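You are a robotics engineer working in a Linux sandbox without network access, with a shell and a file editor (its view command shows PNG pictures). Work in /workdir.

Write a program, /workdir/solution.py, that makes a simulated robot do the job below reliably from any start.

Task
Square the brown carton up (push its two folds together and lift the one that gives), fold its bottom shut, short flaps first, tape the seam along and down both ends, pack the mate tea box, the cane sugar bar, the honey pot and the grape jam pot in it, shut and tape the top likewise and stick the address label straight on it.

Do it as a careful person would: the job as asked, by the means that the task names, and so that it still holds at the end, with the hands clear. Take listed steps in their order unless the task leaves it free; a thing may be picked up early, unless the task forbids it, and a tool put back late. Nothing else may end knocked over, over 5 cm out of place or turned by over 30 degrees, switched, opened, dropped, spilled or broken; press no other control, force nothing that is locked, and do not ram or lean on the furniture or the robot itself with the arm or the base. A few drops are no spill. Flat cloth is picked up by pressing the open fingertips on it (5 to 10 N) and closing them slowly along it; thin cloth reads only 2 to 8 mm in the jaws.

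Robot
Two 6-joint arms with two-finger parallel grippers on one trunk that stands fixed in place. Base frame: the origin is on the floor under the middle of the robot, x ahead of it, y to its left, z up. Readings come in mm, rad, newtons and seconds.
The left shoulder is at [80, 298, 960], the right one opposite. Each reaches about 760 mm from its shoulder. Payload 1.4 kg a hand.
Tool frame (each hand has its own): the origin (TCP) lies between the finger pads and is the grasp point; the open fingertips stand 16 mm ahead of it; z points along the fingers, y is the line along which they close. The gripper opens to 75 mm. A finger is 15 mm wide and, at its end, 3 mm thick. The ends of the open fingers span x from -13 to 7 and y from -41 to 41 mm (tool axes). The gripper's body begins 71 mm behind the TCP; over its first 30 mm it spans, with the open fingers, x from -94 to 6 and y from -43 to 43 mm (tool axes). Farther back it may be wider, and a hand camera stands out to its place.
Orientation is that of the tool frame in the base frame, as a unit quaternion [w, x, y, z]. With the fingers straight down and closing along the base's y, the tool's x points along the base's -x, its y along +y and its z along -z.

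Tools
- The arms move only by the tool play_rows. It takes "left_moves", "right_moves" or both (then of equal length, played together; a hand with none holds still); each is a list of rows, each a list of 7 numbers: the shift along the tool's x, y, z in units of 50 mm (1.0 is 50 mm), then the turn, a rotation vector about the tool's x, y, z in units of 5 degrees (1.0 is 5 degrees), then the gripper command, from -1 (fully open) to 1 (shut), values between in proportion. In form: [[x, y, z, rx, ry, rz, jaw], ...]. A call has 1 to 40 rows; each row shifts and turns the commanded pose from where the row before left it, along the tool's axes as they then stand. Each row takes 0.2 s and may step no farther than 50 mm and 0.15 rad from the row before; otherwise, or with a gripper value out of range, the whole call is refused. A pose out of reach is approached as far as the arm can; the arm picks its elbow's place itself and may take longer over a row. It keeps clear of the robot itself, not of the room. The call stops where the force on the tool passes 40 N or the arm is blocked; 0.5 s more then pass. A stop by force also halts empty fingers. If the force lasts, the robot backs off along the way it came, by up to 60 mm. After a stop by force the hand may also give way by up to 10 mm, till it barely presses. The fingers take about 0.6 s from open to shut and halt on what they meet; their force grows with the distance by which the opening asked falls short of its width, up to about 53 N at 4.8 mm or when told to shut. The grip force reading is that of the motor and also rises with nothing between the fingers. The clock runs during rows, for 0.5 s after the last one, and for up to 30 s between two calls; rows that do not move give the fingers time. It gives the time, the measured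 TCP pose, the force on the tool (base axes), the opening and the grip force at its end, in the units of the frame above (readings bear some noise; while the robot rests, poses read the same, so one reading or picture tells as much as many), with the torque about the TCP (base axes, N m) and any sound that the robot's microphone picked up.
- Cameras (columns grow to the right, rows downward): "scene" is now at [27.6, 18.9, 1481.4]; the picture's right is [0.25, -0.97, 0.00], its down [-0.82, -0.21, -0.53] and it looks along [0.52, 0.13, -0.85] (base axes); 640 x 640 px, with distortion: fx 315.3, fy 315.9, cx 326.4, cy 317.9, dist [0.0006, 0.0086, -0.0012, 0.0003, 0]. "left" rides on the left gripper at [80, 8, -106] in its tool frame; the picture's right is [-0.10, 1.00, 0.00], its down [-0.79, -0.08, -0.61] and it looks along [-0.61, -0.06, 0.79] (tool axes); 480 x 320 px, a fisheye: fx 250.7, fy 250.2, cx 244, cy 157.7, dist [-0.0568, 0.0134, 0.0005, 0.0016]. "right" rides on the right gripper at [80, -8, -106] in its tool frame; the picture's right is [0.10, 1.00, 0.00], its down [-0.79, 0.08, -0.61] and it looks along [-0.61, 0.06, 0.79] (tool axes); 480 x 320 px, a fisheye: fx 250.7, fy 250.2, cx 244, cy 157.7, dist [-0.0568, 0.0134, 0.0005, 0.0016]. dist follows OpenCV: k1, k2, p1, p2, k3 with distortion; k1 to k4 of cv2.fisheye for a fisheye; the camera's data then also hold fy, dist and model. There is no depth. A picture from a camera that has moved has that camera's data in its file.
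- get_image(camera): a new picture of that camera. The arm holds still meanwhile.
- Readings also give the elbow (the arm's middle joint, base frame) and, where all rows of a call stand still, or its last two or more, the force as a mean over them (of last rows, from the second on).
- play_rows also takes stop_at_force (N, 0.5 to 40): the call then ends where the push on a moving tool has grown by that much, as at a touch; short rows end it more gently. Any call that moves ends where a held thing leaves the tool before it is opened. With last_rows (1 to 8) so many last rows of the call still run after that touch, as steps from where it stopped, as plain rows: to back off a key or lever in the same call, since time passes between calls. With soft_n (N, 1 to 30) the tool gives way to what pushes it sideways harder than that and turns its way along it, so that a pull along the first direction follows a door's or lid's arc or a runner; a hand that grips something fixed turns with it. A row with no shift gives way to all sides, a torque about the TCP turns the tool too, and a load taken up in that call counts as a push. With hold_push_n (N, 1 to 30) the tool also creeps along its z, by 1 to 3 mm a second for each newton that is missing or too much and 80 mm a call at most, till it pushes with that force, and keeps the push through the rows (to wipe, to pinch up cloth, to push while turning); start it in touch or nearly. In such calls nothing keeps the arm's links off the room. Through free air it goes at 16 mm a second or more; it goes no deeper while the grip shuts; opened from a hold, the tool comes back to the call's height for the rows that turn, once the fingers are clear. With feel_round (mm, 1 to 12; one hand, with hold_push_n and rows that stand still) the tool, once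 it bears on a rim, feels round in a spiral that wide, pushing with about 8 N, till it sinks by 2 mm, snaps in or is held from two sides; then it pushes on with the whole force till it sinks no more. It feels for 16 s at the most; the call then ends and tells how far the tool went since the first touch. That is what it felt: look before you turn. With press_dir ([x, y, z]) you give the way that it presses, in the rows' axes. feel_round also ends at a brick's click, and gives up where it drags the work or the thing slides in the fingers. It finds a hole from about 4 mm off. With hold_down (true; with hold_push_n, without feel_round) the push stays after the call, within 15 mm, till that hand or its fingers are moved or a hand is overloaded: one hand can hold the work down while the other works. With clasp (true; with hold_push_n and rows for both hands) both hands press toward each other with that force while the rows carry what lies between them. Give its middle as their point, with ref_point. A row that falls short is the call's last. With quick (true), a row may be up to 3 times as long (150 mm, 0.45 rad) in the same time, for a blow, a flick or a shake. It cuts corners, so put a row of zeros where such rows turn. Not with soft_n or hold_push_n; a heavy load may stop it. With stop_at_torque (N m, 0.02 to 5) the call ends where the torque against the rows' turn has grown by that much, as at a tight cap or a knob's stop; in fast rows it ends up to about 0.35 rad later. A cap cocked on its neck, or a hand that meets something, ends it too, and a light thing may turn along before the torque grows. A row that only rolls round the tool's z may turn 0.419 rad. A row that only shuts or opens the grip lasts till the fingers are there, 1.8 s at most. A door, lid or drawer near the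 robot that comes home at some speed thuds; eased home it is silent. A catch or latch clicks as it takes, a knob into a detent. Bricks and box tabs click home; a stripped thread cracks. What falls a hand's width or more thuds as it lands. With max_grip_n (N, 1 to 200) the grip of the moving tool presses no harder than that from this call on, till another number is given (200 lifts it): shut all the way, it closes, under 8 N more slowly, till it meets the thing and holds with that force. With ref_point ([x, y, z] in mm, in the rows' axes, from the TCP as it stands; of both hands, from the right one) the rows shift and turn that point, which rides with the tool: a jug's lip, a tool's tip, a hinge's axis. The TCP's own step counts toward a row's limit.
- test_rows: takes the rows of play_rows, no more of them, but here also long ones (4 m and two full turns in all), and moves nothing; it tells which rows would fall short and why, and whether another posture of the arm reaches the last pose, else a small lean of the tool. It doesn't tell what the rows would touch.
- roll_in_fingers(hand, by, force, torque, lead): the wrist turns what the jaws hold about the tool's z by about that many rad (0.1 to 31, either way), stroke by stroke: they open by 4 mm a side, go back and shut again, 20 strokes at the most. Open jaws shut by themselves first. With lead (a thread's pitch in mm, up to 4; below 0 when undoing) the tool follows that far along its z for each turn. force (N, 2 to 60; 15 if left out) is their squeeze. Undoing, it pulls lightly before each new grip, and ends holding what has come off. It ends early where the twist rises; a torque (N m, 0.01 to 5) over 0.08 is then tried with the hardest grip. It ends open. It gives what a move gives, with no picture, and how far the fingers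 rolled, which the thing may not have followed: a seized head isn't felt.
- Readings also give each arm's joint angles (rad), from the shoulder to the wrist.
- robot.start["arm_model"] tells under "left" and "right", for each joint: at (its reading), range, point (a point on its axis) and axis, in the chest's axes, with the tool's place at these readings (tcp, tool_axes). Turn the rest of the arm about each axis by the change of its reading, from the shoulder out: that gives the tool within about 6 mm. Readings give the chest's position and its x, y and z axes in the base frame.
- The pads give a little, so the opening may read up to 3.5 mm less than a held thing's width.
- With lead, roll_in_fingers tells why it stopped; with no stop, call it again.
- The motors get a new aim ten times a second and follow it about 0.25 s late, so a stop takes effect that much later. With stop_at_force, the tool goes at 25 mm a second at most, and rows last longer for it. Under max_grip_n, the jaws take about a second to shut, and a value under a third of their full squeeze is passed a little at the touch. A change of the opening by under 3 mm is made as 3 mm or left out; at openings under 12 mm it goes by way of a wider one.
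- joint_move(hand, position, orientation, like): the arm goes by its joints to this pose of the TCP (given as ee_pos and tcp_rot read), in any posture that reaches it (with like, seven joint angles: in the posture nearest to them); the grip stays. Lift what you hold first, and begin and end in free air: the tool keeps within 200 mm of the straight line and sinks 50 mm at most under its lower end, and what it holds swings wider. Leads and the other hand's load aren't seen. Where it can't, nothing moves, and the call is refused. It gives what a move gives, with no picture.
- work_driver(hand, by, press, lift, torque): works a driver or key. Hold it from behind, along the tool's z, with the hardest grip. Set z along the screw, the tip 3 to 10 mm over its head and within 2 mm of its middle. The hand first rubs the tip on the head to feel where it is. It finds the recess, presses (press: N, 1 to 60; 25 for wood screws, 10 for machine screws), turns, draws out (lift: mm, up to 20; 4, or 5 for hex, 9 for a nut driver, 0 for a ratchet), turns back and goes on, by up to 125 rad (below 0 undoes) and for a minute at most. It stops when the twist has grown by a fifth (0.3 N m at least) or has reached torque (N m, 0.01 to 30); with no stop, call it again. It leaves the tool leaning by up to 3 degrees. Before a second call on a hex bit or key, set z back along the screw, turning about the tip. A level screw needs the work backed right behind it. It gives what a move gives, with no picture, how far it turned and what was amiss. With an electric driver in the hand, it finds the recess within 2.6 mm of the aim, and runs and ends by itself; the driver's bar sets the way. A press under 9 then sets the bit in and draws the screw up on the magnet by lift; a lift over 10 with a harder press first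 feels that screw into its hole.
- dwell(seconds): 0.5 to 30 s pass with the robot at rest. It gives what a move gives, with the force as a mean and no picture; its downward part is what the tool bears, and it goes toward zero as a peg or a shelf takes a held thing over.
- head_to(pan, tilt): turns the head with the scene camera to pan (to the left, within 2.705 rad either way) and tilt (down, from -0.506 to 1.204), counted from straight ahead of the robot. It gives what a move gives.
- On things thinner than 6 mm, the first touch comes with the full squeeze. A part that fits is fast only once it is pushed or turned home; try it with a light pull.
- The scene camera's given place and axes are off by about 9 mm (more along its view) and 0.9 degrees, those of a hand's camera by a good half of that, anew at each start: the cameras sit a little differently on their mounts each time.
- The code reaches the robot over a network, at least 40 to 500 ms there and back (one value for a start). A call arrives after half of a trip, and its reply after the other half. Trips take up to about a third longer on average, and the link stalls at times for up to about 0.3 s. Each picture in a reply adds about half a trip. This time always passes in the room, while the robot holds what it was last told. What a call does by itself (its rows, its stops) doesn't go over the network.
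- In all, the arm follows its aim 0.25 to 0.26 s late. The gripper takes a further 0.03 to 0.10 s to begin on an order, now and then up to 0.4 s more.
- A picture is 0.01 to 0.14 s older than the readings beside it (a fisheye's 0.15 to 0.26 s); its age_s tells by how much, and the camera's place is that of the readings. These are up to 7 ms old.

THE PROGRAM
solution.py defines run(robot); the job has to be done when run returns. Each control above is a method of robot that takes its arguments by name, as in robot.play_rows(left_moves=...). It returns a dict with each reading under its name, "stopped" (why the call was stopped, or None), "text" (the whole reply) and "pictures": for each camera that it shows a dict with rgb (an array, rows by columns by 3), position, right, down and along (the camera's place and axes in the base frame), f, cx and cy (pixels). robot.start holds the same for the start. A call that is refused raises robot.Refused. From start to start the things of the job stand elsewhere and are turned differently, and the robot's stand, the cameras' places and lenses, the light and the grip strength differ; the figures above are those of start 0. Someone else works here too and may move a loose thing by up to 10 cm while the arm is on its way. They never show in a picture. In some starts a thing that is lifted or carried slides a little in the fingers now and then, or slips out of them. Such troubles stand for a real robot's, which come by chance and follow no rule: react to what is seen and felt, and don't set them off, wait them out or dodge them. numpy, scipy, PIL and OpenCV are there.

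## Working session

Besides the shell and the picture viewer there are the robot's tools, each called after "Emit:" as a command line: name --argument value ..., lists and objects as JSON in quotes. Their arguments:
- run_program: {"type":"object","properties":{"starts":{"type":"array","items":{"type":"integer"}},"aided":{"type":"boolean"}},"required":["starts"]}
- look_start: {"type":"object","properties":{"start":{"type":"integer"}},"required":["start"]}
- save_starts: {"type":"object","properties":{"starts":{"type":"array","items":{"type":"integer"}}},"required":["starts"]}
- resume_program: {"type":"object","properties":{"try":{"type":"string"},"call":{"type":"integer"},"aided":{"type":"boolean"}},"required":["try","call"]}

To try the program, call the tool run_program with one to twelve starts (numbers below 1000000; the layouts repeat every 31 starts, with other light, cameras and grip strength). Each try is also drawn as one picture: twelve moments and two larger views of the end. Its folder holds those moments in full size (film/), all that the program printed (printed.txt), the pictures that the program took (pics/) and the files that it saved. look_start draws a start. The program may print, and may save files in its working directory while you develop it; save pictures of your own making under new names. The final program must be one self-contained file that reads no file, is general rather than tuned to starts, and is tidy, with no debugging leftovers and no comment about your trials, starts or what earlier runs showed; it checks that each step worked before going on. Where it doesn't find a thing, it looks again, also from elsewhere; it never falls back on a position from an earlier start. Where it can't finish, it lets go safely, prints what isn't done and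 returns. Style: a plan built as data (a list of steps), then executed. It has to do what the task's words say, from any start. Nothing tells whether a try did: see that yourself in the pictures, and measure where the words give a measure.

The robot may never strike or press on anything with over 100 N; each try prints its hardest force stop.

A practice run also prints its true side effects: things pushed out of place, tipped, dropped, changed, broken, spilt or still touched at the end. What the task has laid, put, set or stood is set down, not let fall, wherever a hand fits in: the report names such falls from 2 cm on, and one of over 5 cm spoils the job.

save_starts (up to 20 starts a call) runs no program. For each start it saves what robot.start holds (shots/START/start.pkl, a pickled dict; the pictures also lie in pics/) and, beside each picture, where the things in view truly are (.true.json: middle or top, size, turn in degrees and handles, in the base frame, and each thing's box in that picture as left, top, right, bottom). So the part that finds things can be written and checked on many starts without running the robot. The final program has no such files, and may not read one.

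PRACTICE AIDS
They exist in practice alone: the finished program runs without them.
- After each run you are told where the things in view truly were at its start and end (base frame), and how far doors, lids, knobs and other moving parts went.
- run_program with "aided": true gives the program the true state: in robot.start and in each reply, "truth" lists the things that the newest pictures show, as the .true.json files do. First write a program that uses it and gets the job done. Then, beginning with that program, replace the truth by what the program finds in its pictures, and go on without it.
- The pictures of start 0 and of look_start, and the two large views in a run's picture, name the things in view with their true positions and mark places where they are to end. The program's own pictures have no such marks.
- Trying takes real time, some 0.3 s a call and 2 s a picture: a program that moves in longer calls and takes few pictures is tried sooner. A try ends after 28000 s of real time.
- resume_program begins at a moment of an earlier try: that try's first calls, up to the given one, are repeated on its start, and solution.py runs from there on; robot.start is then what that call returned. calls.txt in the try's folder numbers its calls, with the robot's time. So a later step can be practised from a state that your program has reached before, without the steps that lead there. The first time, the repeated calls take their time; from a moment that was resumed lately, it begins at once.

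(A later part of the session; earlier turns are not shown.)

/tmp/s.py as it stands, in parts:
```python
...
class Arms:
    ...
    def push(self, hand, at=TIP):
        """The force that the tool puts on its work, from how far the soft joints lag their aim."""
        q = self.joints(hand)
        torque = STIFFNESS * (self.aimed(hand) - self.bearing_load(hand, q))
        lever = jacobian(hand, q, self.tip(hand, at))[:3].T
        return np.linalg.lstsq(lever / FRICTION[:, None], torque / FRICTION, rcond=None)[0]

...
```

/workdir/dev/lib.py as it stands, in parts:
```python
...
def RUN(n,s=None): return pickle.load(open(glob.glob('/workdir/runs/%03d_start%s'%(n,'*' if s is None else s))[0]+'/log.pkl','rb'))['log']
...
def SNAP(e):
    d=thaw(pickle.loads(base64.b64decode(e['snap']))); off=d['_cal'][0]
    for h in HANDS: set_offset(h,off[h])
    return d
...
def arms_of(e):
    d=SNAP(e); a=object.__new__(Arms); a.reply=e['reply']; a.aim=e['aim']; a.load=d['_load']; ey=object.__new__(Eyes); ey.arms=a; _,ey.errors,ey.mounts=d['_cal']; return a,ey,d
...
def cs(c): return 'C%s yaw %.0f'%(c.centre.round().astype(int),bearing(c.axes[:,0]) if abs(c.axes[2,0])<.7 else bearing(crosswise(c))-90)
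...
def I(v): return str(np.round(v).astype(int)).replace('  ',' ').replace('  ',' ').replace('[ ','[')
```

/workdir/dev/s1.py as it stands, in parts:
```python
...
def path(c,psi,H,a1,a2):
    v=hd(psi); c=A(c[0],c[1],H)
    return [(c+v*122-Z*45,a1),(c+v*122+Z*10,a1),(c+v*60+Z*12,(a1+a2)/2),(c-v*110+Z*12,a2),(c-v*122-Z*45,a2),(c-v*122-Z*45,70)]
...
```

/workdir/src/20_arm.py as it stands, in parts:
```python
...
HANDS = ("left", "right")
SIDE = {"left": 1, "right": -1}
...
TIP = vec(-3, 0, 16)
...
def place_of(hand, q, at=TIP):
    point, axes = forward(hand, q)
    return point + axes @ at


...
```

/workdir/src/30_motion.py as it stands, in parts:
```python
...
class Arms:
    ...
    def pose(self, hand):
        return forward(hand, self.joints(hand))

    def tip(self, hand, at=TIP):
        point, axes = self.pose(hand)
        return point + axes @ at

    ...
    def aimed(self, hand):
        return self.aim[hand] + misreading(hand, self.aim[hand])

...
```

```bash
cd /workdir; ls runs/105_start10 runs/105_start10/film; cat dev/vis.py dev/z.py; cat > /tmp/up.py <<'EOF'
import sys; sys.path.insert(0,'/workdir/dev')
from lib import *
n,s=int(sys.argv[1]),int(sys.argv[2])
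L=RUN(n,s)
for e in L:
    if ('upend' in e['where'] or 'clasp' in e['where']) and e['name']!='get_image':
        a,ey,d=arms_of(e); o='#%d %s'%(e['n'],e['where'][-3:][0][:8])
        for h in HANDS:
            p,R=a.pose(h); sg=np.sign(R[1,1])*SIDE[h]
            pad=TIP+Y*37.5*np.sign(R[1,1])*SIDE[h]
            o+=' | %s pad%s lag%s F%s z%s'%(h[0],I(a.tip(h,pad)),I(place_of(h,a.aimed(h),pad)-a.tip(h,pad)),I(a.push(h,pad)),I(R[:,2]*10))
        print(o,e['reply'].get('heard',''))
    if e['name']=='get_image' and 'upend' in e['where']: pass
e=[e for e in L if 'upend' in e['where']][0]; d=SNAP(e); print(cs(d['carton']),d['table'])
EOF
for s in 10 17 22; do echo == $s; python3 /tmp/up.py 105 $s; done
```

```text
runs/105_start10:
calls.txt
film
film.png
log.pkl
out.txt
pics
printed.txt
solution.py

runs/105_start10/film:
00_0s.png
01_35s.png
02_97s.png
03_130s.png
04_208s.png
05_269s.png
06_406s.png
07_493s.png
08_588s.png
09_654s.png
10_671s.png
11_682s.png
from lib import *
CORN=np.array([(a,b,c) for a in(-.5,.5) for b in(-.5,.5) for c in(-.5,.5)])
EDG=[(i,j) for i in range(8) for j in range(i) if bin(i^j).count('1')==1]
def wire(im,v,box,col=(255,0,255),s=1):
    c=box.centre+(CORN*2*box.half)@box.axes.T
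    for i,j in EDG: cv2.polylines(im,[(((v.project(np.linspace(c[i],c[j],8))+.5)*s-.5)*16).clip(-1e5,1e5).astype(np.int32)],False,col,1,cv2.LINE_AA,4)
def big(v,s=2): return cv2.resize(np.ascontiguousarray(v.rgb),None,fx=s,fy=s,interpolation=cv2.INTER_CUBIC)
def mont(ims,cols,name='a',width=None):
    if width: ims=[cv2.resize(i,None,fx=width/i.shape[1],fy=width/i.shape[1],interpolation=cv2.INTER_AREA if width<i.shape[1] else cv2.INTER_CUBIC) for i in ims]
    ims=[np.dstack([i]*3) if i.ndim==2 else i for i in ims]
    H=max(i.shape[0] for i in ims); W=max(i.shape[1] for i in ims); M=np.zeros((H*((len(ims)+cols-1)//cols),W*cols,3),np.uint8)
    for k,i in enumerate(ims): M[k//cols*H:k//cols*H+i.shape[0],k%cols*W:k%cols*W+i.shape[1]]=i
    cv2.imwrite('/workdir/v/%s.png'%name,M[:,:,::-1]); print(M.shape)
from scipy.optimize import least_squares
def START(i): return pickle.load(open(f'/workdir/shots/{i}/start.pkl','rb'))
def true_view(i,cam):
    v=View(START(i)['pictures'][cam]); T=json.load(open(f'/workdir/shots/{i}/pics/000_{cam}.true.json'))['things']; H,W=v.rgb.shape[:2]
    obs=[(t['centre']+(CORN*t['size'])@rot_z(t['yaw']).T,np.array(t['box'],float)) for t in T if 'box' in t and len(t.get('size',()))==3]
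    def res(x):
        w=v.moved(x); r=[]
        for c,b in obs:
            u=w.project(c); r+=list((np.r_[u.min(0),u.max(0)]-b)*((b>1)&(b<vec(W,H,W,H)-2)))
        return np.r_[r,x/vec(8,8,8,1,1,1)*(.4 if cam=='scene' else .1)]
    f=least_squares(res,np.zeros(6),loss='soft_l1'); w=v.moved(f.x); w.err=f.x; w.rms=np.sqrt((f.fun**2).mean()); w.n=len(obs); return w
def rect(c,yaw,a,b,z): return [vec(*c[:2],z)+rot_z(yaw)@vec(i*a/2,j*b/2,0) for i,j in((1,1),(-1,1),(-1,-1),(1,-1))]
def known_edges(T):
    E={}; t=T['inside'] if 'inside' in T else T['brown carton inside']; yaw=t['yaw']; c=np.array(t['top'])+rot_z(yaw)@vec(75,44.5,0)
    E['card']=rim(rect(c,yaw,370,251,751),10)
    for k,n in(('honey','honey pot'),('jam','grape jam pot')):
        if n in T: E[k]=rim(vec(*T[n]['centre'][:2],785)+heading(np.arange(0,360,18))*25.5)
    t=T['address label']; E['white']=rim(rect(t['centre'],t['yaw'],76,114,815))
    return E
def cam_fit(v,E,about=None,spread=(10,10,10,3,3,3)):
    tn=tones_of(v); M={k:likeness(tn,k) for k in E}
    return refine(lambda x:[(v.moved(x,about),M[k],E[k]) for k in E],np.zeros(6),spread,(20,16,12,8,5,3,2,2))
def dots(im,v,E,s=1,col=(255,0,255)):
    for e in (E.values() if isinstance(E,dict) else [E]):
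        for u in v.project(e[:,0]): cv2.circle(im,tuple((((u+.5)*s-.5)*16).clip(-1e5,1e5).astype(int).tolist()),12,col,-1,cv2.LINE_AA,4)
def topdown(v,origin,R,xs,ys,z,px=1.):
    x,y=np.meshgrid(np.arange(*xs,px),np.arange(ys[1],ys[0],-px)); P=vec(*origin[:2],0)+np.stack([x,y,0*x+z],-1)@R.T
    return sample(np.ascontiguousarray(v.rgb),v.project(P))
TN={'tea':'mate tea box','sugar':'cane sugar bar','honey':'honey pot','jam':'grape jam pot','label':'address label','gun':'red tape gun'}
def tru(T):
    o={}; t=T.get('inside') or T.get('brown carton inside')
    if t: o['flat']=vec(*(np.array(t['top'])+rot_z(t['yaw'])@vec(75,44.5,0))[:2],t['yaw'])
    for k,n in TN.items():
        if n in T: o[k]=vec(*(T[n]['centre']+rot_z(T[n]['yaw'])@vec(28,9.5,0)*(k=='gun'))[:2],T[n]['yaw']+90*(k=='label'))
    return o
def perr(k,p,t): d=p-t; d[2]=wrap(d[2],{'gun':360,'honey':.01,'jam':.01}.get(k,180)); return d
"""z.py cols half width  run_start:n,n,n ... : scene crops round the carton"""
from vis import *
import sys
ims=[]; cols,half,width=map(int,sys.argv[1:4])
for a in sys.argv[4:]:
    r,ns=a.split(':'); n,s=r.split('_'); L=RUN(int(n),s)
    for k in map(int,ns.split(',')):
        e=[e for e in L if e['pictures'] and e['n']<=k][-1]; cam=list(e['pictures'])[0]; v=View(e['pictures'][cam]); im=v.rgb
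        if cam=='scene':
            d=SNAP(e); u=v.project(d['carton'].centre+Z*30).astype(int); im=im[max(0,u[1]-half):u[1]+half,max(0,u[0]-half):u[0]+half]
        im=cv2.resize(np.ascontiguousarray(im),None,fx=width/im.shape[1],fy=width/im.shape[1],interpolation=cv2.INTER_CUBIC); cv2.putText(im,'%s #%d'%(r,e['n']),(3,14),0,.5,(255,255,0),1); ims.append(im)
mont(ims,cols)
== 10
#244 play | l pad[435 115 887] lag[-2 -2 -3] F[1 -2 -1] z[2 -10 -1] | r pad[524 -597 810] lag[2 -4 6] F[-1 0 2] z[1 1 -10] 
#245 play | l pad[435 115 887] lag[-2 -2 -3] F[1 -2 -1] z[2 -10 -1] | r pad[336 -91 885] lag[1 -3 -1] F[0 0 1] z[7 6 -5] 
#246 play | l pad[425 94 886] lag[-2 -1 -2] F[1 -2 -1] z[2 -10 -1] | r pad[343 -72 882] lag[3 -1 2] F[2 1 -1] z[7 6 -5] 
#247 play | l pad[423 92 882] lag[-2 -1 -1] F[1 -2 0] z[2 -10 -1] | r pad[346 -71 885] lag[3 -2 0] F[2 2 -2] z[7 6 -5] 
#248 play | l pad[417 80 885] lag[-3 -1 -2] F[1 -2 0] z[2 -10 -1] | r pad[349 -58 887] lag[3 0 1] F[3 2 -2] z[7 6 -4] 
#249 play | l pad[415 79 885] lag[-19 -12 -2] F[-1 -5 -1] z[2 -10 -1] | r pad[350 -56 889] lag[8 16 22] F[4 6 -2] z[7 6 -4] 
#250 play | l pad[416 78 924] lag[-18 -15 6] F[-1 -6 0] z[2 -10 -2] | r pad[357 -61 930] lag[8 14 23] F[1 3 2] z[6 7 -5] 
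#251 play | l pad[417 74 960] lag[-18 -15 7] F[-1 -5 0] z[2 -9 -3] | r pad[361 -66 962] lag[8 12 16] F[1 3 1] z[4 7 -5] 
#252 play | l pad[417 72 987] lag[-16 -15 5] F[-1 -5 -1] z[1 -9 -4] | r pad[366 -72 983] lag[7 10 14] F[1 3 1] z[3 8 -6] 
#253 play | l pad[416 68 999] lag[-15 -15 5] F[-1 -5 -1] z[1 -9 -5] | r pad[370 -76 996] lag[6 9 10] F[1 3 1] z[2 8 -6] 
#254 play | l pad[416 66 999] lag[-14 -16 7] F[-1 -5 -1] z[0 -9 -5] | r pad[376 -81 1000] lag[4 8 8] F[1 3 1] z[0 8 -6] 
#255 play | l pad[414 63 993] lag[-11 -16 6] F[-1 -5 -1] z[0 -8 -6] | r pad[379 -85 997] lag[4 8 4] F[1 4 0] z[-1 9 -5] 
#256 play | l pad[413 63 982] lag[-10 -16 4] F[-1 -6 -2] z[-1 -8 -6] | r pad[382 -85 986] lag[3 8 1] F[1 4 0] z[-1 9 -5] 
#257 play | l pad[456 53 965] lag[-11 -17 5] F[-1 -5 -1] z[-1 -8 -6] | r pad[423 -95 968] lag[4 10 4] F[1 4 0] z[-1 9 -5] 
#258 play | l pad[497 43 956] lag[-14 -16 -14] F[-1 -6 -5] z[0 -8 -5] | r pad[465 -104 939] lag[2 11 4] F[1 4 0] z[-1 8 -5] 
#259 play | l pad[499 45 957] lag[-3 3 -19] F[0 -1 -4] z[0 -8 -5] | r pad[465 -106 939] lag[2 -1 2] F[0 -1 1] z[-1 8 -5] 
#260 play | l pad[502 76 959] lag[1 6 -16] F[0 0 -3] z[0 -8 -5] | r pad[456 -138 941] lag[0 -3 4] F[0 -1 1] z[-1 8 -5] 
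C[464 -26 868] yaw -24 [np.float64(298.0), np.float64(-680.0), np.float64(624.0)]
== 17
#352 play | l pad[418 117 886] lag[-2 0 -2] F[0 0 1] z[2 -10 -1] | r pad[506 -599 808] lag[2 0 8] F[0 0 1] z[1 1 -10] 
#353 play | l pad[418 117 886] lag[-2 -1 -2] F[0 0 1] z[2 -10 -1] | r pad[316 -90 882] lag[0 2 1] F[1 1 -1] z[7 6 -5] 
#354 play | l pad[407 97 883] lag[0 -1 0] F[1 -1 1] z[2 -10 -1] | r pad[324 -71 882] lag[2 3 1] F[6 4 -5] z[7 6 -5] 
#355 play | l pad[406 95 884] lag[0 -1 -1] F[0 0 1] z[2 -10 -1] | r pad[325 -69 883] lag[3 4 2] F[7 5 -6] z[7 6 -5] 
#356 play | l pad[397 84 884] lag[0 -2 -1] F[0 -1 0] z[2 -10 -1] | r pad[332 -56 887] lag[1 3 1] F[4 3 -3] z[7 6 -4] 
#357 play | l pad[396 82 884] lag[-18 -12 -1] F[-1 -5 0] z[1 -10 -1] | r pad[332 -53 889] lag[6 19 22] F[5 6 -2] z[7 6 -4] 
#358 play | l pad[400 81 923] lag[-15 -15 7] F[-1 -6 0] z[2 -10 -2] | r pad[343 -58 927] lag[7 16 26] F[1 2 2] z[6 6 -5] 
#359 play | l pad[407 76 958] lag[-15 -14 8] F[-2 -4 1] z[2 -9 -3] | r pad[353 -65 963] lag[6 15 17] F[3 6 -1] z[5 7 -5] 
#360 play | l pad[412 72 987] lag[-14 -14 6] F[-2 -4 0] z[2 -9 -4] | r pad[362 -70 985] lag[5 13 13] F[2 5 -1] z[3 8 -6] 
#361 play | l pad[415 69 998] lag[-12 -15 7] F[-1 -4 0] z[1 -9 -4] | r pad[370 -74 996] lag[5 11 10] F[1 5 1] z[2 8 -6] 
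#362 play | l pad[409 51 1009] lag[0 -1 -2] F[0 0 0] z[0 -9 -4] | r pad[383 -70 1007] lag[0 1 1] F[0 0 0] z[0 9 -5] 
C[445 -23 868] yaw -25 [np.float64(350.0), np.float64(-584.0), np.float64(724.0)]
== 22
#275 play | l pad[416 116 886] lag[-1 -1 -2] F[1 -2 0] z[2 -10 -1] | r pad[527 -600 812] lag[0 0 7] F[-1 0 1] z[1 1 -10] 
#276 play | l pad[416 116 886] lag[0 -1 -2] F[1 -2 0] z[2 -10 -1] | r pad[317 -93 881] lag[0 2 2] F[-2 -1 2] z[7 5 -5] 
#277 play | l pad[405 95 886] lag[0 -1 -3] F[2 -2 -1] z[2 -10 -1] | r pad[325 -73 881] lag[2 3 2] F[0 0 0] z[7 5 -5] 
#278 play | l pad[404 94 883] lag[2 0 -2] F[2 -2 0] z[2 -10 -1] | r pad[328 -69 886] lag[0 1 -1] F[1 0 0] z[7 5 -5] 
#279 play | l pad[406 95 884] lag[1 -1 -2] F[1 -2 0] z[2 -10 -1] | r pad[327 -69 885] lag[-1 0 -2] F[1 0 0] z[7 5 -5] 
#280 play | l pad[397 83 886] lag[-1 -2 -2] F[2 -3 -1] z[2 -10 -1] | r pad[332 -59 887] lag[1 4 2] F[2 1 -1] z[7 5 -5] 
#281 play | l pad[396 81 886] lag[-18 -11 -3] F[-1 -6 -2] z[1 -10 -1] | r pad[332 -57 888] lag[7 25 24] F[4 6 -2] z[7 5 -5] 
#282 play | l pad[396 80 926] lag[-16 -14 3] F[0 -7 -1] z[2 -10 -2] | r pad[339 -62 927] lag[9 22 28] F[1 3 2] z[6 6 -6] 
#283 play | l pad[398 75 961] lag[-17 -14 5] F[-1 -6 -1] z[2 -9 -3] | r pad[343 -67 961] lag[9 19 21] F[2 5 0] z[5 6 -6] 
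#284 play | l pad[397 72 988] lag[-15 -14 3] F[-1 -6 -2] z[1 -9 -4] | r pad[348 -73 984] lag[7 16 16] F[1 5 0] z[3 7 -7] 
#285 play | l pad[397 69 998] lag[-13 -15 4] F[-1 -6 -1] z[1 -9 -5] | r pad[353 -78 995] lag[5 14 12] F[1 5 0] z[2 7 -7] 
#286 play | l pad[388 55 1004] lag[-3 -4 0] F[0 -2 0] z[0 -9 -5] | r pad[360 -71 1008] lag[0 1 -1] F[0 1 0] z[0 8 -6] 
C[444 -26 868] yaw -26 [np.float64(298.0), np.float64(-732.0), np.float64(572.0)]
```

View /workdir/runs/105_start10/film.png

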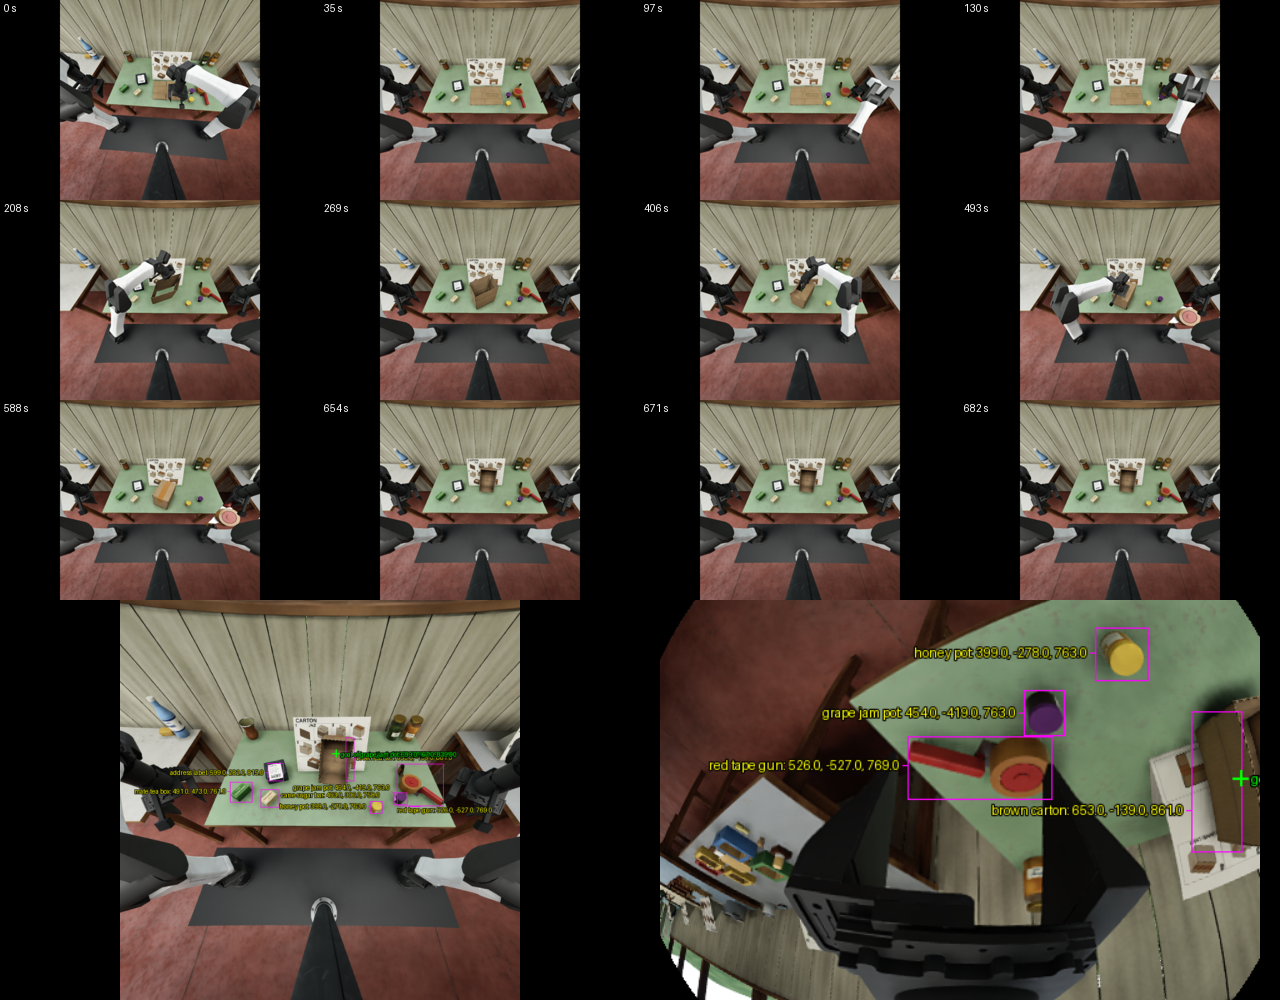

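```bash
cd /workdir; cd dev; OMP_NUM_THREADS=1 python3 z.py 4 75 400 105_10:237,263 105_17:345,371 105_22:268,295 105_12:287,313; cd ..; for s in 12 0 4; do echo == $s; python3 /tmp/up.py 105 $s; done
```

```text
(800, 1600, 3)
== 12
#294 play | l pad[410 107 885] lag[-1 0 -2] F[0 0 1] z[2 -10 -1] | r pad[529 -601 808] lag[-2 0 7] F[-1 0 2] z[1 1 -10] 
#295 play | l pad[410 107 886] lag[-1 0 -2] F[0 0 1] z[2 -10 -1] | r pad[326 -105 881] lag[-4 1 3] F[-8 -7 10] z[7 5 -5] 
#296 play | l pad[400 86 884] lag[0 -1 0] F[1 -1 0] z[2 -10 -1] | r pad[332 -84 877] lag[-1 2 6] F[-8 -6 10] z[7 5 -5] 
#297 play | l pad[400 86 884] lag[0 -1 0] F[1 -1 0] z[2 -10 -1] | r pad[333 -82 883] lag[-3 0 6] F[-11 -9 12] z[7 5 -5] 
#298 play | l pad[393 72 886] lag[-2 -1 -2] F[1 -1 0] z[2 -10 -1] | r pad[339 -70 881] lag[-2 3 7] F[-8 -6 9] z[7 5 -5] 
#299 play | l pad[391 71 886] lag[-18 -12 -3] F[-1 -5 -1] z[2 -10 -1] | r pad[339 -68 882] lag[4 22 29] F[-6 -2 9] z[7 5 -5] 
#300 play | l pad[393 69 925] lag[-17 -14 5] F[-2 -4 0] z[2 -10 -2] | r pad[345 -73 920] lag[5 21 33] F[-2 0 7] z[6 6 -6] 
#301 play | l pad[395 66 960] lag[-17 -14 7] F[-2 -4 0] z[2 -9 -3] | r pad[347 -77 958] lag[6 18 25] F[0 3 3] z[4 6 -6] 
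#302 play | l pad[395 64 987] lag[-15 -16 6] F[-2 -5 0] z[2 -9 -4] | r pad[351 -81 981] lag[4 15 21] F[1 3 3] z[3 7 -7] 
#303 play | l pad[395 62 996] lag[-14 -16 8] F[-1 -5 0] z[1 -9 -5] | r pad[355 -84 996] lag[2 13 15] F[1 4 2] z[1 7 -7] 
#304 play | l pad[396 59 998] lag[-12 -17 9] F[-1 -5 1] z[0 -8 -5] | r pad[360 -88 998] lag[0 12 14] F[1 4 2] z[0 8 -7] 
#305 play | l pad[396 57 993] lag[-11 -17 9] F[-1 -5 0] z[-1 -8 -6] | r pad[364 -91 993] lag[0 11 13] F[1 4 1] z[-2 8 -6] 
#306 play | l pad[395 57 981] lag[-9 -16 7] F[-1 -5 0] z[-1 -8 -6] | r pad[365 -91 983] lag[-1 10 9] F[1 4 1] z[-2 8 -6] 
#307 play | l pad[436 47 965] lag[-9 -18 8] F[-1 -5 0] z[-1 -8 -6] | r pad[406 -100 966] lag[0 13 12] F[1 4 1] z[-2 8 -6] 
#308 play | l pad[475 38 940] lag[-9 -18 4] F[0 -5 0] z[-1 -8 -6] | r pad[443 -109 947] lag[2 13 3] F[2 5 0] z[-2 8 -6] 
#309 play | l pad[479 40 937] lag[0 2 3] F[0 1 1] z[-1 -8 -6] | r pad[445 -113 943] lag[-2 1 3] F[1 1 0] z[-2 8 -6] 
#310 play | l pad[487 75 945] lag[-2 1 -2] F[1 -1 1] z[0 -8 -6] | r pad[441 -145 938] lag[-4 -1 6] F[1 -1 1] z[-2 8 -6] 
C[446 -31 868] yaw -22 [np.float64(302.0), np.float64(-636.0), np.float64(664.0)]
== 0
#269 play | l pad[436 115 885] lag[0 0 -1] F[1 -1 0] z[3 -9 -1] | r pad[509 -600 820] lag[-1 1 3] F[0 0 1] z[2 1 -10] 
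#270 play | l pad[436 115 885] lag[0 0 -1] F[2 -1 0] z[3 -9 -1] | r pad[347 -96 884] lag[-1 1 0] F[2 2 -2] z[6 6 -5] 
#271 play | l pad[429 95 885] lag[-1 -1 -1] F[1 -1 0] z[3 -9 -1] | r pad[352 -75 882] lag[3 2 1] F[3 3 -3] z[6 6 -5] 
#272 play | l pad[428 94 884] lag[-2 -1 -1] F[1 -1 0] z[3 -9 -1] | r pad[357 -74 885] lag[2 2 0] F[3 3 -4] z[6 6 -5] 
#273 play | l pad[420 81 883] lag[-1 -1 0] F[1 -1 0] z[3 -9 -1] | r pad[360 -61 887] lag[2 3 1] F[2 3 -3] z[6 6 -5] 
#274 play | l pad[418 80 884] lag[-19 -15 -1] F[-1 -5 0] z[3 -9 -1] | r pad[360 -60 888] lag[9 18 21] F[4 6 -2] z[6 6 -5] 
#275 play | l pad[423 80 924] lag[-18 -17 6] F[-1 -5 0] z[3 -9 -2] | r pad[365 -61 925] lag[8 17 26] F[0 3 2] z[5 7 -5] 
#276 play | l pad[428 78 958] lag[-19 -18 7] F[-1 -5 0] z[2 -9 -3] | r pad[367 -62 961] lag[8 14 18] F[2 4 1] z[4 7 -6] 
#277 play | l pad[431 77 987] lag[-18 -19 5] F[-1 -6 0] z[2 -9 -4] | r pad[370 -64 984] lag[7 12 14] F[2 4 0] z[3 8 -6] 
#278 play | l pad[434 75 998] lag[-17 -19 6] F[-1 -5 0] z[1 -9 -4] | r pad[373 -65 993] lag[6 11 13] F[2 5 1] z[2 8 -6] 
#279 play | l pad[439 73 1000] lag[-18 -19 7] F[-1 -5 0] z[1 -9 -5] | r pad[375 -65 997] lag[5 8 9] F[2 4 1] z[1 8 -5] 
#280 play | l pad[443 72 994] lag[-18 -20 7] F[-2 -5 0] z[0 -8 -6] | r pad[376 -65 992] lag[4 6 7] F[2 4 1] z[0 9 -5] 
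#281 play | l pad[441 73 981] lag[-17 -19 6] F[-1 -5 0] z[0 -8 -6] | r pad[377 -66 981] lag[4 6 4] F[3 5 1] z[0 9 -5] 
#282 play | l pad[478 55 965] lag[-16 -22 7] F[-1 -5 0] z[0 -8 -6] | r pad[415 -84 964] lag[5 7 7] F[2 4 1] z[0 9 -5] 
#283 play | l pad[517 38 946] lag[-20 -22 -3] F[-1 -6 -2] z[0 -8 -6] | r pad[453 -100 941] lag[3 7 1] F[2 4 0] z[0 9 -5] 
#284 play | l pad[521 40 940] lag[0 1 1] F[0 0 0] z[0 -8 -6] | r pad[453 -103 941] lag[0 0 1] F[0 0 0] z[0 9 -5] 
#285 play | l pad[535 71 948] lag[-1 1 -4] F[1 -1 0] z[0 -8 -6] | r pad[440 -135 940] lag[-2 1 3] F[0 0 1] z[0 9 -5] 
C[471 -24 868] yaw -23 [np.float64(298.0), np.float64(-632.0), np.float64(672.0)]
== 4
#301 play | l pad[449 96 890] lag[-2 -3 -6] F[3 -5 -3] z[3 -10 -1] | r pad[526 -600 813] lag[0 -1 7] F[0 0 1] z[1 1 -10] 
#302 play | l pad[447 96 886] lag[0 -3 -2] F[3 -4 -2] z[3 -10 -1] | r pad[338 -107 887] lag[0 0 -4] F[6 3 -5] z[7 4 -5] 
#303 play | l pad[437 76 884] lag[-1 -3 -1] F[3 -4 -1] z[2 -10 -1] | r pad[347 -89 884] lag[2 2 0] F[4 2 -3] z[7 4 -5] 
#304 play | l pad[436 73 884] lag[-1 -3 -1] F[3 -4 0] z[2 -10 -1] | r pad[348 -87 884] lag[1 2 -1] F[4 2 -3] z[7 4 -5] 
#305 play | l pad[430 62 886] lag[-3 -3 -3] F[3 -4 -1] z[2 -10 -1] | r pad[354 -75 889] lag[2 3 -1] F[5 3 -4] z[7 5 -5] 
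#306 play | l pad[427 60 885] lag[-21 -15 -3] F[1 -8 -1] z[2 -10 -1] | r pad[354 -73 890] lag[9 22 22] F[6 6 -4] z[7 5 -5] 
#307 play | l pad[426 59 927] lag[-18 -17 3] F[2 -9 -3] z[2 -9 -2] | r pad[361 -78 930] lag[10 19 25] F[2 4 0] z[6 5 -6] 
#308 play | l pad[427 55 959] lag[-18 -18 6] F[1 -7 -2] z[2 -9 -4] | r pad[366 -84 964] lag[10 16 18] F[3 5 -1] z[5 6 -6] 
#309 play | l pad[425 51 987] lag[-16 -19 5] F[0 -7 -2] z[2 -9 -5] | r pad[371 -90 988] lag[8 14 12] F[2 5 -1] z[4 7 -6] 
#310 play | l pad[423 48 997] lag[-13 -19 5] F[0 -7 -2] z[1 -8 -5] | r pad[376 -96 998] lag[6 13 8] F[2 5 -1] z[2 7 -7] 
#311 play | l pad[422 45 999] lag[-12 -19 6] F[0 -6 -2] z[1 -8 -6] | r pad[381 -102 1000] lag[3 12 7] F[1 5 0] z[1 7 -7] 
#312 play | l pad[420 41 992] lag[-10 -19 7] F[0 -6 -2] z[0 -8 -6] | r pad[387 -107 994] lag[1 12 6] F[1 5 -1] z[-1 8 -6] 
#313 play | l pad[421 40 981] lag[-11 -18 5] F[-1 -6 -2] z[0 -8 -6] | r pad[387 -107 984] lag[2 12 3] F[1 5 -1] z[-1 8 -6] 
#314 play | l pad[460 31 966] lag[-9 -20 5] F[0 -6 -2] z[0 -8 -6] | r pad[429 -117 968] lag[2 14 5] F[1 5 -1] z[-1 8 -6] 
#315 play | l pad[501 23 944] lag[-12 -20 -2] F[-1 -6 -2] z[0 -8 -7] | r pad[469 -125 945] lag[2 15 -1] F[1 5 -1] z[-1 8 -6] 
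#316 play | l pad[502 28 939] lag[0 -2 -2] F[1 -1 -1] z[0 -7 -7] | r pad[469 -129 942] lag[0 0 -2] F[0 0 -1] z[-1 8 -6] 
#317 play | l pad[509 62 943] lag[0 -2 0] F[0 -1 -1] z[0 -7 -7] | r pad[462 -163 945] lag[-1 0 2] F[0 0 0] z[-1 8 -6] 
C[469 -48 868] yaw -28 [np.float64(302.0), np.float64(-732.0), np.float64(572.0)]
```

View /workdir/v/a.png

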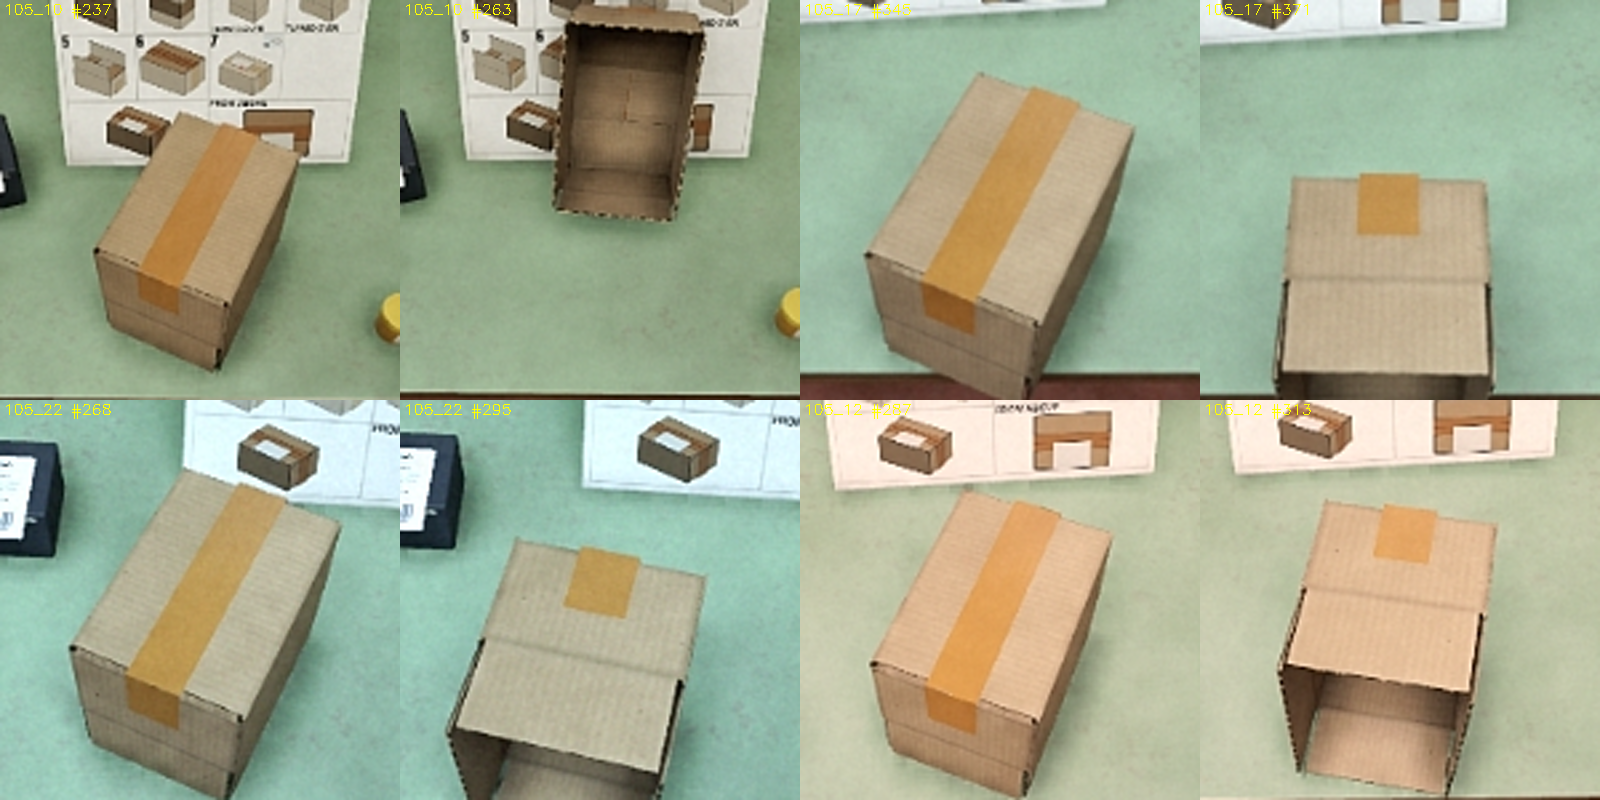

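```bash
cd /workdir; grep -l "upend" runs/*/out.txt | tr '\n' ' '; echo; grep -B3 "upend done" runs/*/out.txt | grep LOOK | cut -c1-170; cat dev/ex_turn.py | head -80
```

```text
runs/103_start0/out.txt runs/103_start10/out.txt runs/103_start13/out.txt runs/105_start0/out.txt runs/105_start10/out.txt runs/105_start12/out.txt runs/105_start17/out.txt runs/105_start2/out.txt runs/105_start22/out.txt runs/105_start4/out.txt 
runs/103_start0/out.txt-#271 LOOK 281/0.97 231/0.96 C[439 -23 857] yaw -193 up [-56  12   0] corner 90 U[0 0 0 1] L[90 90 90 90] ERR [-2  1  3] 73 0 [ 0 -1 -1  1] 
runs/103_start10/out.txt-#286 LOOK 185/0.95 150/0.93 C[423 -23 857] yaw -193 up [-56  13   0] corner 90 U[0 0 0 0] L[90 90 90 90] ERR [-3 -2  3] -151 0 [ 0  0 -1  1] 
runs/103_start13/out.txt-#443 LOOK 177/0.93 143/0.94 C[444 -25 858] yaw -192 up [-56  12   0] corner 90 U[0 0 0 0] L[90 90 90 90] ERR [-4 -3  5] 112 -1 [-1 -1 -1  0] 
runs/105_start0/out.txt-#288 LOOK 279/0.97 232/0.92 C[462 -20 857] yaw -206 up [-51  25   0] corner 90 U[0 0 0 0] L[90 90 90 90] ERR [-3  0  3] 12 0 [ 0  0 -1  0] 
runs/105_start12/out.txt-#313 LOOK 132/0.85 99/0.83 C[433 -32 856] yaw -192 up [-56  12   0] corner 90 U[ 0  0 -1  0] L[90 90 90 90] ERR [-2 -3  3] -161 -1 [ 0  0 -2  1] 
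runs/105_start2/out.txt-#324 LOOK 162/0.95 128/0.93 C[462 -24 856] yaw -193 up [-56  13   0] corner 90 U[0 0 0 0] L[90 90 90 90] ERR [-2 -1  3] -139 -0 [ 0 -1 -1  0] 
runs/105_start4/out.txt-#320 LOOK 152/0.87 122/0.89 C[456 -45 858] yaw -192 up [-56  12   0] corner 90 U[ 0  0 -1  0] L[90 90 90 90] ERR [-3 -1  5] -97 -1 [ 0  0 -1  0] 
def clasp_plan(carton,pair,roll,spot,head,obstacles,grab=vec(0,0,0),spread=60):
    """carton.axes[:,pair] is the clasp axis; it is turned by roll about it and ends heading head at spot"""
    axis=carton.axes[:,pair]; h0=bearing(axis); swing=wrap(head-h0,180); n=int(max(abs(roll),abs(swing)*1.5)/15+.99)
    att=lambda t:rot_z(swing*t)@from_rotvec(axis*roll*t*DEG)@carton.axes
    high=740+15+max(carton.moved(carton.centre,att(t)).depth() for t in np.linspace(0,1,n+1))
    end=vec(*spot,740+carton.moved(carton.centre,att(1)).depth())
    up0,up1=vec(*carton.centre[:2],high),vec(*spot,high)
    S=[(carton,30),(carton,0),(carton.moved((carton.centre+up0)/2,carton.axes),0)]+[(carton.moved(up0+(up1-up0)*t,att(t)),0) for t in np.linspace(0,1,n+1)]
    S+=[(carton.moved((up1+end)/2,att(1)),0),(carton.moved(end,att(1)),0),(carton.moved(end,att(1)),30)]
    wall={h:2*pair+int(axis[1]*SIDE[h]<0) for h in HANDS}
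    def contact(c,h,gap): m,nrm,_=c.wall(wall[h]); return m+c.axes@grab+nrm*(2+gap),nrm
    obs=[obstacles+c.boxes(work=range(12)) for c,_ in S]
    best=None
    for drv in HANDS:
        piv=OTHER[drv]; sw=np.arange(-35,41,7.5)
        tl,az,ro=grid((15,30,45,58),range(0,360,30),range(0,360,30))
        st=[]
        for (c,gap),o in zip(S,obs):
            p,nrm=contact(c,piv,gap); base=pointing(bearing(-nrm),90)
            st.append((p,base@rot_z(az)@rot_y(tl)@rot_z(ro-az),o,(tl/60)**2*.3))
        qp,_,wp=best_path(piv,st,0)
        for a0 in range(0,360,15):
            p,nrm=contact(carton,drv,0); rel=carton.axes.T@pointing(bearing(-nrm),90)@rot_z(a0)
            st=[(contact(c,drv,gap)[0],c.axes@rel@rot_y(sw),o,(sw/40)**2*.2) for (c,gap),o in zip(S,obs)]
            if min(inverse(drv,p,R)[1].max() for p,R,_,_ in st)<2.5: continue
            qd,pk,wd=best_path(drv,st,spread)
            if best is None or wd+wp<best[0]: best=wd+wp,drv,{drv:qd,piv:qp},S,a0,sw[pk],wall,(wd,wp)
    return best
def clasp_run(a,plan,carton,obstacles,f=7,spread=60):
    w,drv,Q,S,a0,sw,wall,ws=plan; log('clasp',ws,drv,a0,sw)
    for h in HANDS: a.travel(h,Q[h][0],obstacles+carton.boxes(),spread if h==drv else 0)
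    pic('scene'); state('at',*HANDS)
    nrm=lambda k,h:S[k][0].wall(wall[h])[1]
    a.play({h:inverse(h,forward(h,Q[h][1])[0]-nrm(1,h)*9,forward(h,Q[h][1])[1],at=0)[0] for h in HANDS},pace=6); state('touch',*HANDS)
    cmd=lambda ks:{h:[loaded(h,Q[h][k],-nrm(k,h)*f+Z*.6) for k in ks] for h in HANDS}
    a.play(cmd([1]),pace=6); state('clasp',*HANDS)
    a.play(cmd([2,3]),pace=12); state('lift',*HANDS); n=len(S)
    for k in range(4,n-3,3): a.play(cmd(range(k,min(k+3,n-3))),pace=20); state('turn',*HANDS); pic('scene')
    a.play(cmd([n-3,n-2]),pace=10); state('down',*HANDS)
    a.play({h:Q[h][n-2:] for h in HANDS},pace=8); pic('scene'); state('off',*HANDS)
```

```bash
cd /workdir; ls runs | tail -60 | tr '\n' ' '; echo; for f in $(grep -l "def upend\|def turn_over" runs/*/solution.py); do d=$(dirname $f); if grep -q "up \[ *-\?[2-4][0-9] " $d/out.txt 2>/dev/null; then echo $d; fi; done
```

```text
063_start5 064_start5 065_start5 066_start10 066_start16 067_start10 067_start9 068_start9 069_start9 070_start9 071_start9 072_start9 073_start9 074_start9 075_start9 076_start9 077_start9 078_start9 079_start9 080_start9 081_start9 082_start9 083_start9 084_start9 085_start9 086_start9 087_start9 088_start9 089_start9 090_start9 091_start9 092_start9 093_start9 094_start9 095_start9 096_start0 096_start1 096_start10 096_start13 096_start17 096_start5 097_start5 098_start1 099_start5 100_start5 101_start1 102_start1 103_start0 103_start10 103_start13 103_start17 103_start22 105_start0 105_start10 105_start12 105_start17 105_start2 105_start22 105_start28 105_start4 
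runs/078_start9
runs/079_start9
runs/080_start9
runs/081_start9
runs/082_start9
runs/083_start9
runs/084_start9
runs/086_start9
runs/096_start13
runs/103_start13
runs/105_start4
```

```bash
cd /workdir; for r in 078 080 082 083 084; do echo == $r; cut -c1-220 runs/${r}_start9/out.txt | head -40; done
```

```text
== 078
#267 clasp 171.1 C[467 -25 866] yaw -25 up [ 0  0 57] corner 90 U[90 90 90 90] L[ 0  0 -1  1] l[532  39 879] F[ 0 -1  0] r[429 -96 860] F[2 1 0] 
#269 clasp 166.0 C[468 -25 867] yaw -25 up [ 0  0 57] corner 90 U[90 90 90 90] L[ 0  0 -1  0] l[530  37 879] F[-3 -6  0] r[428 -93 861] F[ 4  6 -1] 
#271 lifted C[473 -27 881] yaw -30 up [-3  0 57] corner 90 U[90 90 90 90] L[ 0  0 -1  0] l[531  37 894] F[-3 -6 -1] r[429 -92 876] F[2 5 1] 
#273 turned 157.4 C[464 -22 910] yaw -24 up [-14   6 -55] corne 10.0 -0.0 C[473 -27 880] yaw -38 up [ 7  9 56] corner 90 U[90 90 90 90] L[ 0  0 -1  0] l[532  36 903] F[-4 -5  1] r[429 -81 920] F[ 5  6 -2] 
#275 turned 156.4 C[464 -22 925] yaw -24 up [-27  11 -50] corne 11.0 -1.0 C[466 -27 884] yaw -34 up [10 14 55] corner 90 U[90 90 90 90] L[ 0  0 -1  0] l[526  38 902] F[-3 -5  2] r[428 -78 939] F[ 3  4 -1] 
#277 turned 155.4 C[463 -21 928] yaw -23 up [-38  15 -41] corne 13.0 -0.0 C[462 -30 886] yaw -28 up [10 19 53] corner 90 U[90 90 90 90] L[0 0 0 0] l[518  41 898] F[-2 -5  2] r[430 -76 950] F[ 3  4 -2] 
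#279 turned 155.4 C[462 -21 920] yaw -23 up [-46  18 -29] corne 13.0 -1.0 C[465 -30 884] yaw -22 up [ 8 20 53] corner 90 U[90 90 90 90] L[0 0 4 0] l[513  43 891] F[-3 -5  1] r[437 -77 953] F[ 2  4 -4] 
#281 turned 154.1 C[461 -20 901] yaw -23 up [-52  19 -15] corne 14.0 -2.0 C[471 -33 881] yaw -16 up [ 7 23 52] corner 90 U[90 90 90 90] L[ 0  0 10  0] l[509  47 887] F[-3 -6 -2] r[448 -81 948] F[ 1  6 -7] 
#283 turned 159.8 C[460 -20 875] yaw -90 up [-54  20   0] corne 10.0 -12.0 C[473 -30 881] yaw -15 up [ 7 24 51] corner 90 U[90 90 90 90] L[ 0  0 10  0] l[509  53 884] F[ -3 -10  -6] r[454 -80 953] F[  0  10 -13] 
#285 down C[475 -24 881] yaw -15 up [ 7 26 50] corner 90 U[90 90 90 90] L[ 0  0 10  0] l[512  59 879] F[ -1 -13 -11] r[456 -75 950] F[  1  10 -18] 
#290 LOOK 0.92 C[459 -19 857] yaw -43 up [-55  15   0] corner 90 U[0 0 0 0] L[90 90 90 90] ERR [-20 -43  39] 152 0 [-90 -90 -90 -90]
== #290 tumble done t=726 cpu 30
== 080
#267 clasp C[467 -24 866] yaw -24 up [ 0  0 57]  l[-64  81  -8] F[0 0 0] r[-66 -79  -4] F[ 2  5 -3] 
#269 clasp C[467 -24 866] yaw -24 up [ 0  0 57]  l[-66  77  -8] F[ 0 -9  0] r[-66 -76  -2] F[ 1 11  0] 
#271 lifted C[472 -20 876] yaw -21 up [ 4  2 57]  l[-66  77  -8] F[ -1 -10   0] r[-68 -76   3] F[-1  8  1] 
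#273 turned C[467 -10 916] yaw -16 up [-27 -35 -36]  l[-65 -79   3] F[0 7 0] r[-73  77  -4] F[-1 -6  0] 
#275 turned C[420 -36 906] yaw -80 up [57  8  1]  l[-66  78   0] F[ 0 -7 -1] r[-77 -76  -5] F[-1  7 -1] 
#277 turned C[416 -34 915] yaw -96 up [57  3 -4]  l[-66  78  -1] F[ 0 -8 -1] r[-77 -75  -5] F[0 8 0] 
#279 turned C[429 -29 909] yaw -84 up [57  1  2]  l[-67  78  -2] F[ 0 -9  0] r[-77 -75   0] F[0 9 0] 
#281 turned C[450 -41 871] yaw -99 up [57 -7 -1]  l[-112   72  -19] F[  3 -10   1] r[-107  -74  -18] F[ 2 10  0] 
#283 turned C[450 -37 871] yaw 48 up [ 52 -23  -4]  l[112 -71 -18] F[-7 10  2] r[ 68  75 -11] F[  0 -12  -1] 
#285 down C[448 -33 871] yaw 31 up [ 48 -31  -6]  l[110 -72 -18] F[-10  10   3] r[44 77 -4] F[ -1 -13  -1] 
#290 LOOK 0.96 C[457 -25 857] yaw -52 up [-52  23   0] corner 90 U[0 0 0 0] L[90 90 90 90] ERR [-3  1  3] -119 -0 [ 0  0 -1  0]
== #290 tumble done t=711 cpu 7
== 082
#268 clasp 0 [-3. -1. -0.] [-0.  3.  5.] C[467 -25 866] yaw -24 up [  0   0 -57]  l[-65 -84  10] F[ 0  1 -1] r[-67  79   4] F[ 3 -6  4] 
#270 clasp 0 [-5. -2.  0.] [0. 4. 6.] C[467 -24 866] yaw -24 up [  0   0 -57]  l[-66 -82  10] F[ 0  5 -1] r[-68  78   4] F[ 2 -8  2] 
#272 clasp 1 [-5. -2. -2.] [3. 4. 7.] C[473 -22 875] yaw -21 up [ -5   2 -57]  l[-65 -82   9] F[0 5 0] r[-75  77   0] F[ 2 -7  1] 
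#274 clasp 2 [-3. -2. -0.] [5. 3. 4.] C[478 -20 896] yaw -19 up [-19   7 -53]  l[-65 -82   6] F[0 5 0] r[-78  77   4] F[-1 -4 -1] 
#276 clasp 3 [-2. -2. -0.] [5. 3. 5.] C[478 -18 907] yaw -18 up [-33  11 -46]  l[-66 -82   4] F[-1  5  0] r[-82  78   3] F[ 1 -5  0] 
#278 clasp 4 [-5. -9.  5.] [2. 8. 3.] C[ 703 -101  818] yaw 161 up [-14   5  55]  l[239 -78 217] F[2 2 0] r[248  71 222] F[ 0 -3  0] 
#280 clasp 5 [-11. -15.  10.] [ 5. 17. 10.] C[ 707 -114  793] yaw 169 up [ 0  0 57]  l[ 271 -120  184] F[1 0 0] r[293   9 187] F[0 0 0] 
CRASH Trouble('the carton slipped from between the hands') [('do', 1826), ('turn_over', 1726), ('tumble', 1720), ('clasp', 1713)]
== 083
#268 clasp 0 [-3. -1.  0.] [-1.  1.  3.] C[467 -24 866] yaw -24 up [  0   0 -57]  l[-65 -84  10] F[0 1 1] r[-67  80   6] F[ 1 -3  1] 
#270 clasp 0 [-4. -1.  0.] [-1.  2.  4.] C[467 -24 866] yaw -24 up [  0   0 -57]  l[-66 -82  10] F[0 5 0] r[-67  79   5] F[ 1 -7  1] 
#272 clasp 1 [-4. -1. -2.] [-0.  2.  5.] C[469 -23 875] yaw -23 up [ -4   2 -57]  l[-65 -82   9] F[ 0  5 -1] r[-70  79   1] F[ 1 -7  0] 
#274 clasp 2 [-2. -1. -1.] [2. 2. 2.] C[473 -22 897] yaw -22 up [-18   8 -54]  l[-66 -82   6] F[ 0  5 -1] r[-72  79   1] F[ 0 -5  0] 
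#276 clasp 3 [-2. -1. -2.] [2. 2. 3.] C[474 -19 906] yaw -20 up [-31  12 -46]  l[-66 -82   5] F[ 0  5 -1] r[-77  79   0] F[ 1 -6  0] 
#278 clasp 4 [-11. -14.   4.] [3. 8. 9.] C[ 702 -105  793] yaw 160 up [ 0  0 57]  l[291 -72 174] F[2 0 1] r[295  69 183] F[ 0 -2  0] thud
CRASH Trouble('the carton slipped from between the hands') [('do', 1826), ('turn_over', 1726), ('tumble', 1720), ('clasp', 1713)]
== 084
#268 clasp 0 [-3. -0. -0.] [-1.  1.  4.] C[467 -24 866] yaw -24 up [  0   0 -57]  l[-65 -84  10] F[ 1  1 -1] r[-67  80   6] F[ 1 -3  1] 
#270 clasp 0 [-4. -1. -0.] [-1.  3.  4.] C[467 -24 866] yaw -24 up [  0   0 -57]  l[-66 -82  10] F[0 5 1] r[-68  79   6] F[ 0 -5  0] 
#272 clasp 1 [-4. -1. -3.] [1. 2. 5.] C[470 -23 875] yaw -23 up [ -4   2 -57]  l[-66 -82   9] F[ 1  5 -3] r[-70  79   1] F[ 1 -6  0] 
#274 clasp 2 [-2. -0. -2.] [1. 3. 1.] C[473 -21 896] yaw -22 up [-18   8 -54]  l[-65 -83   7] F[ 0  6 -1] r[-72  79   2] F[ 0 -3 -1] 
#276 clasp 3 [-1. -1. -2.] [2. 2. 3.] C[475 -20 907] yaw -21 up [-31  13 -46]  l[-66 -82   5] F[ 0  5 -1] r[-76  79   0] F[ 0 -5  0] 
#278    0.12 [454.  77. 945.] [389. -71. 955.] C[475 -20 907] yaw -21 up [-32  14 -45]  l[-66 -82   5] F[ 0  5 -1] r[-79  79  -1] F[ 0 -5  0] 
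#280    0.25 [456.  76. 949.] [390. -71. 956.] C[475 -19 908] yaw -21 up [-35  15 -43]  l[-66 -82   5] F[ 0  5 -1] r[-77  79   2] F[ 0 -5  0] 
#282    0.38 [457.  76. 952.] [391. -72. 958.] C[475 -19 908] yaw -20 up [-36  15 -42]  l[-66 -82   4] F[ 0  5 -2] r[-78  79   2] F[ 0 -5  0] 
#284    0.50 [459.  75. 955.] [392. -72. 959.] C[475 -19 909] yaw -21 up [-37  16 -41]  l[-67 -82   5] F[ 0  5 -1] r[-77  79   2] F[ 0 -5  0] 
#286    0.62 [460.  75. 957.] [393. -72. 961.] C[475 -18 909] yaw -202 up [-38  17 -39]  l[-67 -82   4] F[ 0  5 -1] r[-78  79   2] F[ 0 -4  0] 
#288    0.75 [461.  74. 961.] [395. -72. 964.] C[630 -67 859] yaw -196 up [-44  13  34]  l[ 38 -87 223] F[0 5 1] r[ 50  71 243] F[-1 -3  0] 
#290    0.88 [453.  64. 964.] [400. -67. 976.] C[707 -95 793] yaw -11 up [ 0  0 57]  l[-279  109  172] F[ 0 -1  1] r[-306  -29  184] F[0 1 0] 
#292 clasp 4 [-11. -14.   7.] [ 2. 10. 13.] C[707 -95 793] yaw -11 up [ 0  0 57]  l[-280  107  176] F[-1  0  0] r[-306  -29  186] F[0 0 0] 
CRASH Trouble('the carton slipped from between the hands') [('main', 1859), ('do', 1826), ('tumble', 1720), ('clasp', 1713)]
```

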